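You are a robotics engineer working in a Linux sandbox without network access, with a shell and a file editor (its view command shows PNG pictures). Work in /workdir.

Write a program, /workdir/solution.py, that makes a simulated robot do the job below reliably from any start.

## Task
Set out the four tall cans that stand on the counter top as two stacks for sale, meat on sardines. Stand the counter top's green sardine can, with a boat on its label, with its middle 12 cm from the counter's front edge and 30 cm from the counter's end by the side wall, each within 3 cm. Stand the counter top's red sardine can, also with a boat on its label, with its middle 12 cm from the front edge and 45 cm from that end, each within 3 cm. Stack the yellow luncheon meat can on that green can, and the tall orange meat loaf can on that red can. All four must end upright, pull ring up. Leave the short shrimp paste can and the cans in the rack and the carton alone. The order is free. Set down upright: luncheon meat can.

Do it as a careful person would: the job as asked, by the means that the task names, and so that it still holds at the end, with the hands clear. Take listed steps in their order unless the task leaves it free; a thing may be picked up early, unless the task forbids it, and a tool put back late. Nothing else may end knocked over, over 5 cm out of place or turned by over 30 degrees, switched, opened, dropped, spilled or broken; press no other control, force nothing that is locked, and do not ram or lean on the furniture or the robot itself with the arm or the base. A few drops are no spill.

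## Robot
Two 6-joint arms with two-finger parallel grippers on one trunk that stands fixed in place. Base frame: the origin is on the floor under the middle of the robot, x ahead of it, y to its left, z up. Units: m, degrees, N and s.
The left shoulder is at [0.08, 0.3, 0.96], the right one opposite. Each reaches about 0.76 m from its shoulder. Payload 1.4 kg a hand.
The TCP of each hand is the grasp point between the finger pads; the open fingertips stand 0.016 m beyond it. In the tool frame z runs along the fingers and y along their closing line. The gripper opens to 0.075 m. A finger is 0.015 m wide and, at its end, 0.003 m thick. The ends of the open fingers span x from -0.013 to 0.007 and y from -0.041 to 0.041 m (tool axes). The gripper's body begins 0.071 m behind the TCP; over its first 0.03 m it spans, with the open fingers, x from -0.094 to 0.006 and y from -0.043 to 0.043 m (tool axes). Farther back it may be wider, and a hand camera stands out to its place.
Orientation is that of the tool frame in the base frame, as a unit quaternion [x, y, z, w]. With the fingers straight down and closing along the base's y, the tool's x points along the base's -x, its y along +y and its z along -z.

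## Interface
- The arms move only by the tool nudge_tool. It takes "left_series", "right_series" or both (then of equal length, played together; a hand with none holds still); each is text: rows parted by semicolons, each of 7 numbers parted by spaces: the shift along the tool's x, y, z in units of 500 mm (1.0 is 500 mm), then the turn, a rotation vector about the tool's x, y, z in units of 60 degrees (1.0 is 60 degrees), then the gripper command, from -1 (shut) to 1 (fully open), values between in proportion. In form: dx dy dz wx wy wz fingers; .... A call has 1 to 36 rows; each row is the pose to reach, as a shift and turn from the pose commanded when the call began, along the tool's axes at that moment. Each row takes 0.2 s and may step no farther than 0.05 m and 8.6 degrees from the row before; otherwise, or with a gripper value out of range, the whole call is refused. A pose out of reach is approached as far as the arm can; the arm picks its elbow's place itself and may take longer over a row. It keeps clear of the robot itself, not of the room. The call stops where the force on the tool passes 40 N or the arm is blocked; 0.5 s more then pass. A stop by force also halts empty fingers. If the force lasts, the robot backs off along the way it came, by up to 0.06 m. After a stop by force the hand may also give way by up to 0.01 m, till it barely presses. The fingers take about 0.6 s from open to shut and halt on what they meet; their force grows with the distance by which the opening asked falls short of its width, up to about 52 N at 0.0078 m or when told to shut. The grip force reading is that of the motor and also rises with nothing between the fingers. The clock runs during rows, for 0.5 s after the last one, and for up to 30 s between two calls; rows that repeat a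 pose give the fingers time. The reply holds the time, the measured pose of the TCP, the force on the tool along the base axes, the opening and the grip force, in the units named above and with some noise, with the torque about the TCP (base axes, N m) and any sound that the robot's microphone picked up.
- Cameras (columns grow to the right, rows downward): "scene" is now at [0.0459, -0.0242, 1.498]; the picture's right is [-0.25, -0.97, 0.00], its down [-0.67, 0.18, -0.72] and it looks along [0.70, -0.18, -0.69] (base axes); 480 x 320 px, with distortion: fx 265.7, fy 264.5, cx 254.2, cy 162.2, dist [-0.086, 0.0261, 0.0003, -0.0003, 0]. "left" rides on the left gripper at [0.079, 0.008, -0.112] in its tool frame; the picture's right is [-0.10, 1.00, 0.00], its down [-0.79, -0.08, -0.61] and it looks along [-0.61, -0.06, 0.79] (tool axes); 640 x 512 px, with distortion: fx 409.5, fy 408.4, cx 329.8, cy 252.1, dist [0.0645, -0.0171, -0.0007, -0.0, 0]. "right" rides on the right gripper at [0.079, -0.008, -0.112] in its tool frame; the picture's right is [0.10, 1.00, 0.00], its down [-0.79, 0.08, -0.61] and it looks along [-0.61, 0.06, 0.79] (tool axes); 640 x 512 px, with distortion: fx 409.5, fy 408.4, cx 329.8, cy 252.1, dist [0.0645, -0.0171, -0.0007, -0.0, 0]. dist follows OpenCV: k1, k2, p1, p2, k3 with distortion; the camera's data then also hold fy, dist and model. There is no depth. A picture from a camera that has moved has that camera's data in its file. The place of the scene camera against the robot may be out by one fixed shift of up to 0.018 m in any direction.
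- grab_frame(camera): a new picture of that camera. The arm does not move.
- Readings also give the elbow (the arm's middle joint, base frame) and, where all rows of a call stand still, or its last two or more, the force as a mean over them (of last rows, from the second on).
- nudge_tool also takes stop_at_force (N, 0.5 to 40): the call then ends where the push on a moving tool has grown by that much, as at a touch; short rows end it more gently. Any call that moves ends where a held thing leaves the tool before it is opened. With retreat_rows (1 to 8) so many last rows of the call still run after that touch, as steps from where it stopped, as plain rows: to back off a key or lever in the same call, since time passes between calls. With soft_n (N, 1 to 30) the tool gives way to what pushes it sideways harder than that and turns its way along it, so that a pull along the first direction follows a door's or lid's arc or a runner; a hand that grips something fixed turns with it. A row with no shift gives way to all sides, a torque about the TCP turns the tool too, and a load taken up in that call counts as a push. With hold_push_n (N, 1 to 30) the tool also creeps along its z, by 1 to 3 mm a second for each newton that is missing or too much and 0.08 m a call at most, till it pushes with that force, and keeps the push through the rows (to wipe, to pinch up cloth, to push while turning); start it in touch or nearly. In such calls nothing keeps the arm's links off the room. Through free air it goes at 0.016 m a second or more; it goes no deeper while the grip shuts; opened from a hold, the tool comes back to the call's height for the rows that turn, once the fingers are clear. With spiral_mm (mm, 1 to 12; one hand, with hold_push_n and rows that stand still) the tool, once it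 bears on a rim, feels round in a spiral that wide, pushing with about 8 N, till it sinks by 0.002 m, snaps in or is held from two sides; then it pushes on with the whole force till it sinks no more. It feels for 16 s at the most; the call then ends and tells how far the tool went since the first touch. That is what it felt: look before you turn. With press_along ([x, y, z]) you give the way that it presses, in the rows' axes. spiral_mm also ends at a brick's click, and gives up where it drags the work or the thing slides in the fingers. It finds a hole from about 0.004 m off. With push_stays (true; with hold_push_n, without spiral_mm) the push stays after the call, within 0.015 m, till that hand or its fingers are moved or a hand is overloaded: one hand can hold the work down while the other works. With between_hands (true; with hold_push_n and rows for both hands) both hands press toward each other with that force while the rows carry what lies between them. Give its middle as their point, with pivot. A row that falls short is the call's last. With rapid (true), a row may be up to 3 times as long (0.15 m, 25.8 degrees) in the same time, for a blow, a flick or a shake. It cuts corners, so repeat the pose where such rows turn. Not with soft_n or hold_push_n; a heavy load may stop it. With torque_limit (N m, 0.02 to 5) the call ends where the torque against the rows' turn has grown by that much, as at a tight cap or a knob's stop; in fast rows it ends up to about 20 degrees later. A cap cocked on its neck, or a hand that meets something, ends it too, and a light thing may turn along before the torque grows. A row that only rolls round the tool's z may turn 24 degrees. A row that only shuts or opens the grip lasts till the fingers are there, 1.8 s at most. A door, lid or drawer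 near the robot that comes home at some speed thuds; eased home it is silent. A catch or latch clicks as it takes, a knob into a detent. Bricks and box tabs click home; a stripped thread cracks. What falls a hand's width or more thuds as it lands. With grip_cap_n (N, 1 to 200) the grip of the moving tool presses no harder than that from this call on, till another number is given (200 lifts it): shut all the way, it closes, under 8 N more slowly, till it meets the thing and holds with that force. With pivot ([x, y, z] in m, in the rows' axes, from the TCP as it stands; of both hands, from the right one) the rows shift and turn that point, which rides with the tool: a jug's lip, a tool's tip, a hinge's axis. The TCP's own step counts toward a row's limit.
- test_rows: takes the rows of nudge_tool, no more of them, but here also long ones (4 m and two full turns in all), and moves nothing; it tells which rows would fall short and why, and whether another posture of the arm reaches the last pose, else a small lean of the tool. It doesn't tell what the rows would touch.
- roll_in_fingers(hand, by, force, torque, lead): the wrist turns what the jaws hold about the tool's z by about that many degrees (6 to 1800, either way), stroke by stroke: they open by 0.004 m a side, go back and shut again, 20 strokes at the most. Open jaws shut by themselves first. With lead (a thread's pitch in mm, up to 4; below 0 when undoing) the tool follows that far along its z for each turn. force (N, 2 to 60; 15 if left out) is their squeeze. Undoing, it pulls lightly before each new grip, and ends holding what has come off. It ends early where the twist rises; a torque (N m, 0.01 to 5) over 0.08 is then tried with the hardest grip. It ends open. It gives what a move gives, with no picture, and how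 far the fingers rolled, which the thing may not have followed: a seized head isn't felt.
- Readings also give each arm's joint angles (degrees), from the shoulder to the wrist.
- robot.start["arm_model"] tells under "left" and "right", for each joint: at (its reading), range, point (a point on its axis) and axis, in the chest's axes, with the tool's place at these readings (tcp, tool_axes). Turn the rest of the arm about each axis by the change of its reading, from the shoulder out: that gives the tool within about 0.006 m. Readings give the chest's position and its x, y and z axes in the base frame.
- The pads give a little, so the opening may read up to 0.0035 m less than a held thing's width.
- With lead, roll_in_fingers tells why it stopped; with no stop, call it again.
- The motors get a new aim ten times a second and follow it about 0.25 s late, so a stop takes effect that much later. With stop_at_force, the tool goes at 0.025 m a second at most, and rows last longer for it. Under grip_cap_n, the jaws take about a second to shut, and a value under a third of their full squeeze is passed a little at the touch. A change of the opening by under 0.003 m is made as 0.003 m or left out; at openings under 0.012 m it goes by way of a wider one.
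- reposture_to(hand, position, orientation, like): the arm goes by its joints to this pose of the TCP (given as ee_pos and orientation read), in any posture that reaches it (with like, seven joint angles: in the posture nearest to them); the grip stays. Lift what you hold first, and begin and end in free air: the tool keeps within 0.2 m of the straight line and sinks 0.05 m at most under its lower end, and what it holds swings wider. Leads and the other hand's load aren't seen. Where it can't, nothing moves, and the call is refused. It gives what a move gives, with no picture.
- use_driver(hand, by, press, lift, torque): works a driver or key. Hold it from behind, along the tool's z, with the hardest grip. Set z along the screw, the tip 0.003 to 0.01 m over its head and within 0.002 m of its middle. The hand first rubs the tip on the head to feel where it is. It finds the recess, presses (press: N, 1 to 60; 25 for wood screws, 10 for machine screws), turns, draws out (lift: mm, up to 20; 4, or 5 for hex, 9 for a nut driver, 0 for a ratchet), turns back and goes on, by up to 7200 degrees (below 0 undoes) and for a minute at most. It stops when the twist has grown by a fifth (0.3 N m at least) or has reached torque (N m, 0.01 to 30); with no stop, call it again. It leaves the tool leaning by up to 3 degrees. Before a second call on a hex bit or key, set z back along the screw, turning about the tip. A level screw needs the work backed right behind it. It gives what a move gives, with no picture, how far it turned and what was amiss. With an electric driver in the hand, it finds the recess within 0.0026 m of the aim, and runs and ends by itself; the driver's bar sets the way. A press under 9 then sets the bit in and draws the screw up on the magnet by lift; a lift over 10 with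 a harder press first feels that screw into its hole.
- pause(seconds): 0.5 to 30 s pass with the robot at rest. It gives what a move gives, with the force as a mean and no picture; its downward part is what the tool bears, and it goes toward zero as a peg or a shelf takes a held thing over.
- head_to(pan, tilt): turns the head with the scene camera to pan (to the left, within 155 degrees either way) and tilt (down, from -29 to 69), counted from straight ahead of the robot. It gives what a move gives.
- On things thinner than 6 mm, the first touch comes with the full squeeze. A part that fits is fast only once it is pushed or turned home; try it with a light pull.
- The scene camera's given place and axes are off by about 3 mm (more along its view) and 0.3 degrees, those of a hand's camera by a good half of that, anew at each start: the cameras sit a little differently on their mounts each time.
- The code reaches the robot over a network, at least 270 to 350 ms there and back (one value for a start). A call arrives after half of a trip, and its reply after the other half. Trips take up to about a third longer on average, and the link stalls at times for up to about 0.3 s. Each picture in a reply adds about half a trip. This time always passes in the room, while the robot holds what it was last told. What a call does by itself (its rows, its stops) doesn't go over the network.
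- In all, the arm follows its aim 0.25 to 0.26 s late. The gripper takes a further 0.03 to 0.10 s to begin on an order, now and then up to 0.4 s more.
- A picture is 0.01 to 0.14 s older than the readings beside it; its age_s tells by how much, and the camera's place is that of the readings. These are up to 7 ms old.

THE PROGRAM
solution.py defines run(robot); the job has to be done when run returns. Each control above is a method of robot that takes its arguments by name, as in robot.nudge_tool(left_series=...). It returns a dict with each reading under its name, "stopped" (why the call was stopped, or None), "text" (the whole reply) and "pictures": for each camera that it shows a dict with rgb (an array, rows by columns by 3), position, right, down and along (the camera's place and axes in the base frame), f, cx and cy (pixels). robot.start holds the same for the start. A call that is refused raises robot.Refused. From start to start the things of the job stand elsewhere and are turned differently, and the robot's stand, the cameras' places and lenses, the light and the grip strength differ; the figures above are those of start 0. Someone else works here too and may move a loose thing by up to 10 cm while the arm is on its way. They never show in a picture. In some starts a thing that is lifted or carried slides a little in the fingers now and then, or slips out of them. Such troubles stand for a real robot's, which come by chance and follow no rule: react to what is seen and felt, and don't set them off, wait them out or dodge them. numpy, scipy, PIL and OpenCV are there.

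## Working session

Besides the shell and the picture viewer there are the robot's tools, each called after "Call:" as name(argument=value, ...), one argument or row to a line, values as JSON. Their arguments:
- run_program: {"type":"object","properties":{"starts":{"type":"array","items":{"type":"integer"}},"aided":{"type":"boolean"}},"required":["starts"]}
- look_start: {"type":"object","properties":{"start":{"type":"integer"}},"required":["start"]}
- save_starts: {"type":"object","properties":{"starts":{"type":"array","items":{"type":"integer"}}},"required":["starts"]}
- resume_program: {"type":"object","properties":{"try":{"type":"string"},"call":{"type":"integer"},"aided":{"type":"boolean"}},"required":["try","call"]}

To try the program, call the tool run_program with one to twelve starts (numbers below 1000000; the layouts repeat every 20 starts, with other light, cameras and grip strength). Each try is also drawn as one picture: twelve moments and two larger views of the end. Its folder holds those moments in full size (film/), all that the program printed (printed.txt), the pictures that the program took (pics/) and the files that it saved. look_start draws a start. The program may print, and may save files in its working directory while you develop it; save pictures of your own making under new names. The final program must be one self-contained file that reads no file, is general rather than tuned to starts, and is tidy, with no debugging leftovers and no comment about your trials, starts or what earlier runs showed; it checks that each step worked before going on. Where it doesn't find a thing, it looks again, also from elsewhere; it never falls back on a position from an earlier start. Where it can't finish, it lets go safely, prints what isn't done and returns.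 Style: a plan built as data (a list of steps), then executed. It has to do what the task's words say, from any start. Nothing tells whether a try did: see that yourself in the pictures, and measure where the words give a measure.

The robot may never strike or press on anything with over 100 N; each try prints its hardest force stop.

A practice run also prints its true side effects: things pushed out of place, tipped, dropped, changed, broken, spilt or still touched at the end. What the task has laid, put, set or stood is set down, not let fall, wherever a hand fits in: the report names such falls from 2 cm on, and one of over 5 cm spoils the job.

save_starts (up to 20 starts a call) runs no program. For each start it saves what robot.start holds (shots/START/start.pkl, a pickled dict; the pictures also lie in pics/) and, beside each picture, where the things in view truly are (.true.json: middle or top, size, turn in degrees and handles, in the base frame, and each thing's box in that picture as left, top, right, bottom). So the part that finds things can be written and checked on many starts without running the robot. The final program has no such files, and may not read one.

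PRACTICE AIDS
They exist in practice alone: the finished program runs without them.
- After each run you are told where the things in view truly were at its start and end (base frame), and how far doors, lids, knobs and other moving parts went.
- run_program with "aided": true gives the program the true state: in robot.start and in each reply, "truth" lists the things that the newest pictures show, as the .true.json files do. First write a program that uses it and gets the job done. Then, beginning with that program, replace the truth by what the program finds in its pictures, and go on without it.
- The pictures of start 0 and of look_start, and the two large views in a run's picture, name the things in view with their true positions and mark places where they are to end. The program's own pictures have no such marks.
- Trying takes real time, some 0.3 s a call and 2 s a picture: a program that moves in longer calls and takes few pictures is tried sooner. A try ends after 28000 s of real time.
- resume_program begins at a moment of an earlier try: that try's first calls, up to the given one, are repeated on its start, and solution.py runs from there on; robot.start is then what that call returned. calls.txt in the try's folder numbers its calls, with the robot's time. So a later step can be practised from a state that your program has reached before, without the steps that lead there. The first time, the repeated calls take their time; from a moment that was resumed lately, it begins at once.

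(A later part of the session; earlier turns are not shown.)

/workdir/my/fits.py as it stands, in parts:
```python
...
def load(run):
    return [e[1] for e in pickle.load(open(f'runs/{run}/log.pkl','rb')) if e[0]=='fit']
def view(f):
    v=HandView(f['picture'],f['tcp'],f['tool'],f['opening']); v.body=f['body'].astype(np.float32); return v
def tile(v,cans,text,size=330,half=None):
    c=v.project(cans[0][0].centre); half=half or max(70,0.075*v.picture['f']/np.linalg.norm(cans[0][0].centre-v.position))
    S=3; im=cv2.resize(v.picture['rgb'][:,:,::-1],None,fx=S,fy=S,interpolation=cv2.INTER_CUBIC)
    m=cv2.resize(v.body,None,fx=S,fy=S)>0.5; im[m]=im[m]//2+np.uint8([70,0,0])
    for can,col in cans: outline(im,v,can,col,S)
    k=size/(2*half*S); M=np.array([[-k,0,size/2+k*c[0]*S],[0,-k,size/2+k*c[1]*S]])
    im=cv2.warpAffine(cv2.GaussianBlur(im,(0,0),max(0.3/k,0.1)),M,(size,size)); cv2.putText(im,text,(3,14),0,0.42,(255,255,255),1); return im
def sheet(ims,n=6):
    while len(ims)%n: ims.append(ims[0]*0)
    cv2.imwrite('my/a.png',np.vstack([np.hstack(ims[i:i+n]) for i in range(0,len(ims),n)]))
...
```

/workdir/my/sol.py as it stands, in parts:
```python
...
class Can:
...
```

View /workdir/my/a.png

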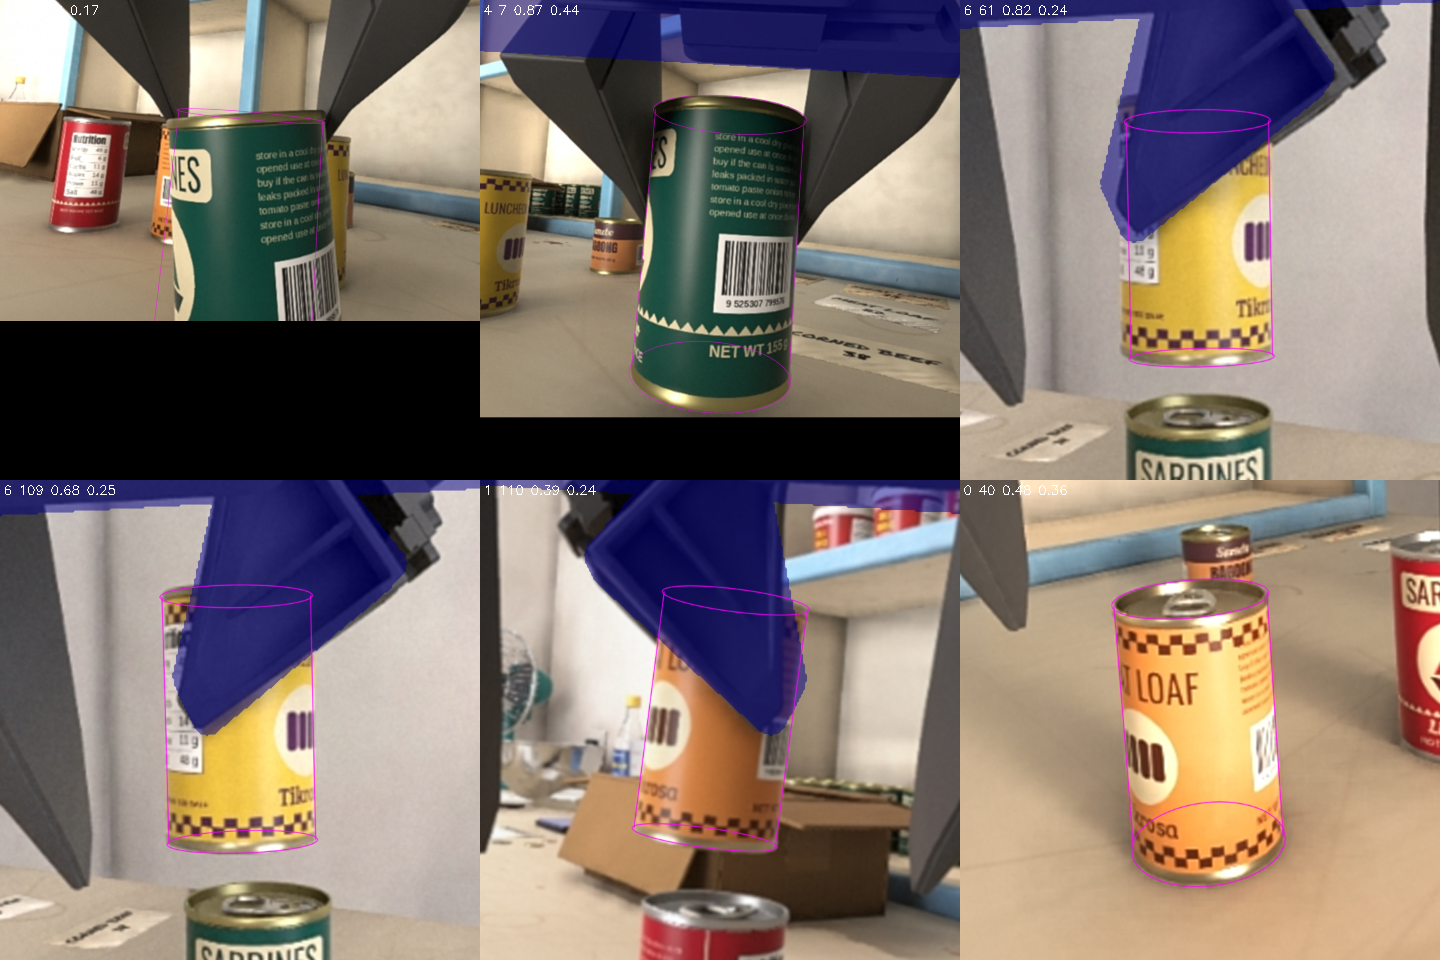

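```bash
cd /workdir; grep -h -B7 "FINGERS 1" runs/007_start1/trace.txt runs/007_start6/trace.txt | cut -c1-100 | head -64
```

```text
  fit green OK d [-0.1, -0.1, 0.0] tilt [-0.6, -0.4] q 0.85 0.42 vs true [-11.6, 4.8, 1.4] 1
54s right move [0.3, 0.1, -17.7] err [-0.0, -0.7, 2.6] [0.0, -0.0, -0.1] shift [-12.4, 5.2, 0.6] op 
55s right move [0.0, 0.7, -2.6] err [-0.7, 1.2, -0.9] [0.1, 0.1, 0.0] shift [-12.4, 5.2, 0.6] op 0.0
56s right move [0.7, -1.2, -3.1] err [1.2, -0.5, 0.3] [0.1, -0.0, 0.1] shift [-12.4, 5.2, 0.6] op 0.
57s right move [-1.2, 0.5, -4.3] err [0.1, -0.5, -0.1] [0.0, -0.1, -0.2] shift [-12.4, 5.2, 0.6] op 
58s right move [-0.1, 0.5, -3.9] err [0.8, 0.9, 3.9] [0.1, -0.6, -0.1] shift [-12.4, 5.2, 0.6] op 0.
60s right move [-0.8, -0.9, -7.9] err [3.4, 1.1, 7.8] [0.7, -1.0, -0.1] shift [-12.4, 5.2, 0.6] op 0
FINGERS 1 green [461.0, -17.0, 964.0] 1 -> [462.0, -17.0, 964.0] 0 op 0.0747
--
96s left move [1.7, -0.7, -15.4] err [2.1, -0.6, 4.0] [-0.1, -0.9, -0.1] shift [-9.1, 11.1, -12.8] o
98s left move [-2.1, 0.6, -4.0] err [-1.6, -0.1, -2.4] [-0.2, 0.5, 0.1] shift [-9.1, 11.1, -12.8] op
99s left move [1.6, 0.1, 2.4] err [0.2, 0.1, -1.6] [0.3, -0.0, 0.0] shift [-9.1, 11.1, -12.8] op 0.0
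100s left move [-0.2, -0.1, -2.4] err [1.8, -0.0, 1.7] [-0.3, -0.5, 0.1] shift [-9.1, 11.1, -12.8] o
101s left move [-1.8, 0.0, -5.7] err [-0.5, -1.1, 1.5] [-0.1, -0.1, -0.2] shift [-9.1, 11.1, -12.8] 
102s left move [0.5, 1.1, -5.5] err [3.4, -0.0, 4.8] [-0.3, -1.2, -0.0] shift [-9.1, 11.1, -12.8] op
104s left move [-3.4, 0.0, -8.8] err [3.4, -1.8, 8.7] [-0.6, -1.4, -0.1] shift [-9.1, 11.1, -12.8] o
FINGERS 1 red [464.0, 132.0, 965.0] 4 -> [463.0, 133.0, 964.0] 0 op 0.0751
--
  fit green OK d [8.2, 5.8, -6.0] tilt [-3.4, 0.4] q 0.87 0.44 vs true [-4.6, 13.0, -6.2] 0
  fit yellow OK d [-3.8, -0.8, 1.8] tilt [-3.2, 0.1] q 0.82 0.30 vs true [-12.0, 13.6, -5.8] 1
160s right move [2.2, -0.2, -16.0] err [-0.9, 0.3, 1.4] [0.1, -0.0, 0.2] shift [-18.5, 10.1, 0.1] op
162s right move [0.9, -0.3, -5.4] err [0.5, -1.6, 0.1] [0.1, 0.2, -0.2] shift [-18.5, 10.1, 0.1] op 
163s right move [-0.5, 1.6, -4.1] err [0.2, 0.5, 0.0] [0.1, -0.3, -0.1] shift [-18.5, 10.1, 0.1] op 
164s right move [-0.2, -0.5, -4.0] err [0.9, 0.5, 3.8] [0.3, -0.5, 0.2] shift [-18.5, 10.1, 0.1] op 
165s right move [-0.9, -0.5, -7.8] err [2.7, 1.8, 7.8] [0.7, -1.2, -0.4] shift [-18.5, 10.1, 0.1] op
FINGERS 1 yellow [470.0, -20.0, 1052.0] 2 -> [480.0, -21.0, 1050.0] 9 op 0.0747
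--
208s right move [2.8, 1.8, -16.4] err [0.9, 0.5, 2.4] [0.3, 0.1, 0.1] shift [-14.8, 7.5, 1.8] op 0.0
209s right move [-0.9, -0.5, -2.4] err [0.1, 0.6, -2.0] [-0.2, -0.2, 0.1] shift [-14.8, 7.5, 1.8] op
210s right move [-0.1, -0.6, 2.0] err [-1.4, -1.7, -3.9] [-0.1, 0.6, -0.3] shift [-14.8, 7.5, 1.8] o
211s right move [1.4, 1.7, 3.9] err [0.6, 1.3, 2.1] [0.1, -0.1, 0.1] shift [-14.8, 7.5, 1.8] op 0.05
212s right move [-0.6, -1.3, -6.1] err [1.0, -0.6, 1.0] [0.1, -0.7, 0.0] shift [-14.8, 7.5, 1.8] op 
214s right move [-1.0, 0.6, -5.0] err [-0.1, 0.8, 3.2] [-0.1, -0.3, -0.3] shift [-14.8, 7.5, 1.8] op
215s right move [0.1, -0.8, -7.2] err [2.5, -0.1, 7.0] [0.4, -1.1, 0.2] shift [-14.8, 7.5, 1.8] op 0
FINGERS 1 yellow [572.0, -119.0, 967.0] 7 -> [570.0, -114.0, 964.0] 0 op 0.0747
--
  fit green OK d [7.3, 8.4, -5.8] tilt [-4.3, -0.2] q 0.84 0.45 vs true [-4.6, 11.8, -6.1] 0
  fit yellow OK d [-2.8, -2.6, -0.5] tilt [-4.2, -1.4] q 0.83 0.31 vs true [-11.6, 10.2, -6.2] 1
266s right move [1.0, -0.4, -14.7] err [0.2, -1.5, 1.5] [-0.2, 0.1, 0.0] shift [-16.3, 6.1, -0.9] op
268s right move [-0.2, 1.5, -1.5] err [-0.4, 0.1, -1.0] [-0.0, -0.1, -0.1] shift [-16.3, 6.1, -0.9] 
269s right move [0.4, -0.1, -3.0] err [-0.2, -0.8, -0.1] [-0.0, -0.1, -0.1] shift [-16.3, 6.1, -0.9]
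270s right move [0.2, 0.8, -3.9] err [-0.8, 1.4, -0.9] [0.1, 0.1, 0.1] shift [-16.3, 6.1, -0.9] op 0
271s right move [0.8, -1.4, -3.1] err [3.1, 0.9, 5.5] [0.5, -1.1, 0.2] shift [-16.3, 6.1, -0.9] op 0
FINGERS 1 yellow [463.0, -17.0, 1052.0] 3 -> [465.0, -15.0, 1051.0] 0 op 0.0747
--
  fit orange NONE d [0.9, -2.8, 4.7] tilt [-0.4, -1.3] q 0.82 0.25 vs true [-10.7, 1.9, 2.9] 3
332s left move [29.6, 136.1, -83.3] err [0.3, 1.0, 4.6] [0.2, -0.9, -0.3] shift [-10.8, 15.0, -11.4]
333s left move [-0.3, -1.0, -19.6] err [-1.0, -0.7, -1.1] [-0.1, 0.1, -0.1] shift [-10.8, 15.0, -11.
334s left move [1.0, 0.7, -2.9] err [-0.4, 1.0, 0.0] [-0.0, 0.1, 0.0] shift [-10.8, 15.0, -11.4] op 
336s left move [0.4, -1.0, -4.0] err [-0.2, -0.3, 0.9] [0.0, -0.1, 0.1] shift [-10.8, 15.0, -11.4] o
337s left move [0.2, 0.3, -4.9] err [1.6, -0.5, 2.8] [-0.1, -0.4, -0.1] shift [-10.8, 15.0, -11.4] o
338s left move [-1.6, 0.5, -6.8] err [5.3, 1.1, 6.4] [-0.3, -1.5, 0.1] shift [-10.8, 15.0, -11.4] op
FINGERS 1 orange [493.0, 255.0, 964.0] 1 -> [492.0, 256.0, 964.0] 0 op 0.0747
--
  fit orange NONE d [-5.8, 1.2, -18.5] tilt [0.3, -1.1] q 0.44 0.21 vs true [-14.0, 0.1, -15.9] 2
391s left move [-33.7, 128.1, -88.7] err [-0.6, 2.9, 1.1] [0.3, 0.4, 0.4] shift [-11.0, 11.0, -12.1]
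393s left move [0.6, -2.9, -16.1] err [-0.5, -1.3, 1.0] [-0.4, -0.4, -0.3] shift [-11.0, 11.0, -12.1
394s left move [0.5, 1.3, -5.0] err [0.9, 0.4, -1.7] [0.3, 0.2, -0.3] shift [-11.0, 11.0, -12.1] op 
395s left move [-0.9, -0.4, -2.3] err [1.0, 0.4, 1.8] [-0.2, -0.2, -0.1] shift [-11.0, 11.0, -12.1] 
396s left move [-1.0, -0.4, -5.8] err [3.6, -0.8, 5.5] [-0.3, -1.2, 0.1] shift [-11.0, 11.0, -12.1] 
398s left move [-3.6, 0.8, -9.5] err [4.9, 0.1, 9.0] [-0.3, -1.7, 0.0] shift [-11.0, 11.0, -12.1] op
FINGERS 1 orange [431.0, 259.0, 964.0] 1 -> [432.0, 260.0, 964.0] 0 op 0.0751
--
  fit orange NONE d [-5.9, 1.8, 0.1] tilt [1.2, -1.5] q 0.43 0.26 vs true [-14.8, -0.1, 0.1] 2
```

```bash
cd /workdir; grep -n -A12 "FINGERS 1 yellow \[470" runs/007_start1/trace.txt | cut -c1-260; grep -h "FINGERS 1" runs/007_start*/trace.txt | cut -c1-100; python - <<'E'
import pickle,numpy as np
L=pickle.load(open('runs/007_start1/log.pkl','rb'))
for n,kw,r in L:
    if r and 158<r['time_s']<176:
        T=[(t['name'][:4],np.round(np.array(t['centre'])*1000).tolist(),t['tilt']) for t in (r.get('truth') or []) if t['name'][:4] in('lunc','boat') and t['centre'][1]<0.05]
        print(n,r['time_s'],r['right_ee_pos'],r['right_contact_force'],r['right_opening'],T)
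E
```

```text
103:FINGERS 1 yellow [470.0, -20.0, 1052.0] 2 -> [480.0, -21.0, 1050.0] 9 op 0.0747
104-170s right move [-87.2, -49.5, 47.8] err [-1.4, 0.4, 2.4] [0.6, -0.5, 0.3] shift [-18.5, 10.1, 0.1] op 0.0747
105-174s left move [-81.6, 202.1, 62.4] err [-1.6, 0.9, 0.1] [-0.3, 0.2, -0.5] shift [-9.7, 24.3, -21.4] op 0.0751
106-178s right move [-68.0, -282.0, 3.0] err [-1.0, 0.2, -2.1] [0.3, 0.3, -0.1] shift [-18.5, 10.1, 0.1] op 0.0747
107-GLANCE {'green': ([125.4, 301.6], np.float64(0.964), True), 'red': ([124.3, 451.4], np.float64(0.964), True), 'yellow': ([142.1, 296.4], np.float64(1.051), True), 'orange': ([221.4, 428.3], np.float64(0.964), True), 'short': ([401.5, 377.5], np.float64(0.9
108-TAKE yellow right az 30.0 pitch 55
109-182s right move [48.5, 252.1, 20.7] err [0.3, -0.5, 0.5] [-0.3, 0.1, -0.2] shift [-18.5, 10.1, 0.1] op 0.0747
110-  fit yellow OK d [-5.0, 7.3, -2.6] tilt [6.7, -2.0] q 0.76 0.35 vs true [-16.3, 10.6, -1.4] 9
111-185s right move [36.4, 25.5, -26.5] err [-0.5, 0.1, -0.5] [0.0, -0.1, 0.3] shift [-16.3, 7.6, 3.2] op 0.0747
112-  fit yellow OK d [1.3, -0.2, -0.7] tilt [1.0, -2.7] q 0.71 0.33 vs true [-10.0, 3.1, 0.5] 9
113-188s right move [34.1, 15.8, -18.5] err [0.5, 0.2, -1.1] [-0.1, 0.3, 0.0] shift [-18.8, 9.7, 3.9] op 0.0747
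114-  fit yellow OK d [-3.4, 0.3, 2.3] tilt [3.9, 1.2] q 0.78 0.39 vs true [-14.7, 3.5, 3.6] 9
115-191s right move [19.8, 13.1, -10.4] err [0.0, -0.5, 1.1] [0.2, -0.2, 0.0] shift [-15.6, 9.9, 1.6] op 0.0747
FINGERS 1 green [508.0, -67.0, 965.0] 2 -> [509.0, -68.0, 964.0] 0 op 0.075
FINGERS 1 red [509.0, 75.0, 964.0] 1 -> [509.0, 75.0, 964.0] 0 op 0.0749
FINGERS 1 yellow [514.0, -65.0, 1052.0] 1 -> [514.0, -65.0, 1051.0] 0 op 0.075
FINGERS 1 orange [516.0, 202.0, 964.0] 2 -> [517.0, 201.0, 964.0] 0 op 0.0745
FINGERS 1 orange [623.0, 161.0, 965.0] 2 -> [623.0, 161.0, 964.0] 0 op 0.0745
FINGERS 1 orange [519.0, 202.0, 965.0] 3 -> [521.0, 202.0, 964.0] 0 op 0.075
FINGERS 1 orange [459.0, 202.0, 965.0] 2 -> [459.0, 201.0, 964.0] 0 op 0.0746
FINGERS 1 orange [583.0, 183.0, 965.0] 2 -> [585.0, 183.0, 964.0] 0 op 0.0746
FINGERS 1 orange [516.0, 202.0, 965.0] 2 -> [517.0, 201.0, 964.0] 0 op 0.0746
FINGERS 1 orange [459.0, 201.0, 965.0] 2 -> [462.0, 200.0, 964.0] 0 op 0.0745
FINGERS 1 orange [583.0, 183.0, 965.0] 3 -> [584.0, 182.0, 964.0] 0 op 0.0746
FINGERS 1 orange [518.0, 202.0, 965.0] 2 -> [519.0, 201.0, 964.0] 0 op 0.0746
FINGERS 1 orange [624.0, 161.0, 965.0] 2 -> [625.0, 161.0, 964.0] 0 op 0.0746
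FINGERS 1 orange [519.0, 201.0, 964.0] 1 -> [520.0, 201.0, 964.0] 0 op 0.0746
FINGERS 1 orange [623.0, 163.0, 964.0] 1 -> [623.0, 163.0, 964.0] 0 op 0.0746
FINGERS 1 orange [520.0, 202.0, 965.0] 3 -> [521.0, 201.0, 964.0] 0 op 0.0745
FINGERS 1 green [461.0, -17.0, 964.0] 1 -> [462.0, -17.0, 964.0] 0 op 0.0747
FINGERS 1 red [464.0, 132.0, 965.0] 4 -> [463.0, 133.0, 964.0] 0 op 0.0751
FINGERS 1 yellow [470.0, -20.0, 1052.0] 2 -> [480.0, -21.0, 1050.0] 9 op 0.0747
FINGERS 1 yellow [572.0, -119.0, 967.0] 7 -> [570.0, -114.0, 964.0] 0 op 0.0747
FINGERS 1 yellow [463.0, -17.0, 1052.0] 3 -> [465.0, -15.0, 1051.0] 0 op 0.0747
FINGERS 1 orange [493.0, 255.0, 964.0] 1 -> [492.0, 256.0, 964.0] 0 op 0.0747
FINGERS 1 orange [431.0, 259.0, 964.0] 1 -> [432.0, 260.0, 964.0] 0 op 0.0751
FINGERS 1 orange [565.0, 224.0, 965.0] 2 -> [566.0, 223.0, 964.0] 0 op 0.0747
FINGERS 1 orange [489.0, 260.0, 964.0] 0 -> [489.0, 260.0, 964.0] 0 op 0.0747
FINGERS 1 orange [572.0, 218.0, 964.0] 2 -> [571.0, 219.0, 964.0] 0 op 0.0747
FINGERS 1 orange [491.0, 257.0, 964.0] 0 -> [492.0, 257.0, 964.0] 0 op 0.0747
FINGERS 1 orange [572.0, 218.0, 965.0] 2 -> [571.0, 219.0, 964.0] 0 op 0.0751
FINGERS 1 orange [488.0, 260.0, 964.0] 1 -> [488.0, 260.0, 964.0] 0 op 0.0751
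FINGERS 1 orange [573.0, 219.0, 964.0] 2 -> [573.0, 220.0, 964.0] 0 op 0.0747
FINGERS 1 orange [489.0, 256.0, 964.0] 0 -> [489.0, 256.0, 964.0] 0 op 0.0751
FINGERS 1 green [506.0, -18.0, 964.0] 1 -> [507.0, -18.0, 964.0] 0 op 0.0749
FINGERS 1 red [510.0, 120.0, 964.0] 1 -> [510.0, 121.0, 964.0] 0 op 0.0749
FINGERS 1 yellow [555.0, -142.0, 964.0] 1 -> [556.0, -142.0, 964.0] 0 op 0.0749
FINGERS 1 yellow [458.0, -135.0, 964.0] 1 -> [458.0, -135.0, 964.0] 0 op 0.0749
FINGERS 1 yellow [602.0, -116.0, 965.0] 2 -> [603.0, -115.0, 964.0] 0 op 0.0749
FINGERS 1 yellow [458.0, -138.0, 964.0] 2 -> [458.0, -138.0, 964.0] 0 op 0.0745
FINGERS 1 yellow [625.0, -98.0, 964.0] 1 -> [625.0, -97.0, 964.0] 0 op 0.0749
FINGERS 1 yellow [556.0, -139.0, 965.0] 2 -> [557.0, -139.0, 964.0] 0 op 0.0749
FINGERS 1 yellow [459.0, -137.0, 965.0] 2 -> [460.0, -137.0, 964.0] 0 op 0.0749
FINGERS 1 yellow [602.0, -119.0, 964.0] 0 -> [602.0, -119.0, 964.0] 0 op 0.0745
FINGERS 1 yellow [459.0, -138.0, 964.0] 2 -> [460.0, -137.0, 964.0] 0 op 0.0749
FINGERS 1 yellow [623.0, -96.0, 965.0] 2 -> [624.0, -95.0, 964.0] 0 op 0.0749
FINGERS 1 yellow [556.0, -139.0, 964.0] 1 -> [557.0, -138.0, 964.0] 0 op 0.0749
FINGERS 1 yellow [458.0, -138.0, 964.0] 2 -> [458.0, -137.0, 964.0] 0 op 0.0749
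FINGERS 1 yellow [620.0, -97.0, 964.0] 1 -> [621.0, -96.0, 964.0] 0 op 0.0749
FINGERS 1 yellow [557.0, -138.0, 964.0] 0 -> [557.0, -138.0, 964.0] 0 op 0.0749Traceback (most recent call last):
  File "<stdin>", line 4, in <module>
KeyError: 'time_s'
```

```bash
cd /workdir; python - <<'E'
import pickle,numpy as np
L=pickle.load(open('runs/007_start1/log.pkl','rb'))
for n,kw,r in L:
    if r and 158<r.get('time_s',0)<176:
        T=[(t['name'][:4],np.round(np.array(t['centre'])*1000).tolist(),t['tilt']) for t in (r.get('truth') or []) if t['name'][:4] in('lunc','boat') and t['centre'][1]<0.05]
        print(n,r['time_s'],r.get('right_ee_pos'),r.get('right_contact_force'),r.get('right_opening'),T)
E
cat > my/w3.py <<'E'
import sys; sys.path.insert(0,'my')
from fits import *
F=load('007_start1'); ims=[]
for i,f in enumerate(F):
    if 150<f['t']<192 and f['name']=='yellow': ims.append(tile(view(f),[(Can(*f['found']),(255,0,255))][:1],'%d t %.0f'%(i,f['t']),size=480,half=200))
sheet(ims[-6:],3)
E
python my/w3.py
```

```text
nudge_tool 160.5 [0.4714, -0.0203, 1.0761] [5.8, 5.1, 1.3] 0.0525 [('boat', [462.0, -17.0, 964.0], 0), ('lunc', [465.0, -20.0, 1061.0], 1)]
nudge_tool 161.7 [0.4728, -0.0222, 1.0708] [1.3, 0.8, -0.4] 0.0525 [('boat', [462.0, -17.0, 964.0], 0), ('lunc', [467.0, -22.0, 1056.0], 1)]
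nudge_tool 162.9 [0.4725, -0.0201, 1.0667] [4.4, 3.1, 1.4] 0.0525 [('boat', [462.0, -17.0, 964.0], 0), ('lunc', [468.0, -22.0, 1051.0], 1)]
nudge_tool 164.1 [0.4732, -0.0201, 1.0665] [2.1, 1.8, 0.6] 0.0525 [('boat', [462.0, -17.0, 964.0], 0), ('lunc', [468.0, -21.0, 1051.0], 1)]
nudge_tool 165.3 [0.475, -0.0188, 1.0665] [6.4, 4.1, 4.8] 0.0525 [('boat', [462.0, -17.0, 964.0], 0), ('lunc', [470.0, -20.0, 1052.0], 2)]
nudge_tool 167.7 [0.4752, -0.0191, 1.0663] [0.3, 0.2, -0.1] 0.0747 [('boat', [462.0, -17.0, 964.0], 0), ('lunc', [480.0, -21.0, 1050.0], 9)]
nudge_tool 170.3 [0.3866, -0.0682, 1.1165] [0.9, -1.6, -1.2] 0.0747 [('boat', [462.0, -17.0, 964.0], 0), ('lunc', [480.0, -21.0, 1050.0], 9)]
nudge_tool 174.2 [0.3865, -0.0681, 1.1169] [0.4, -0.2, -2.0] 0.0747 [('boat', [462.0, -17.0, 964.0], 0), ('lunc', [480.0, -21.0, 1050.0], 9)]
```

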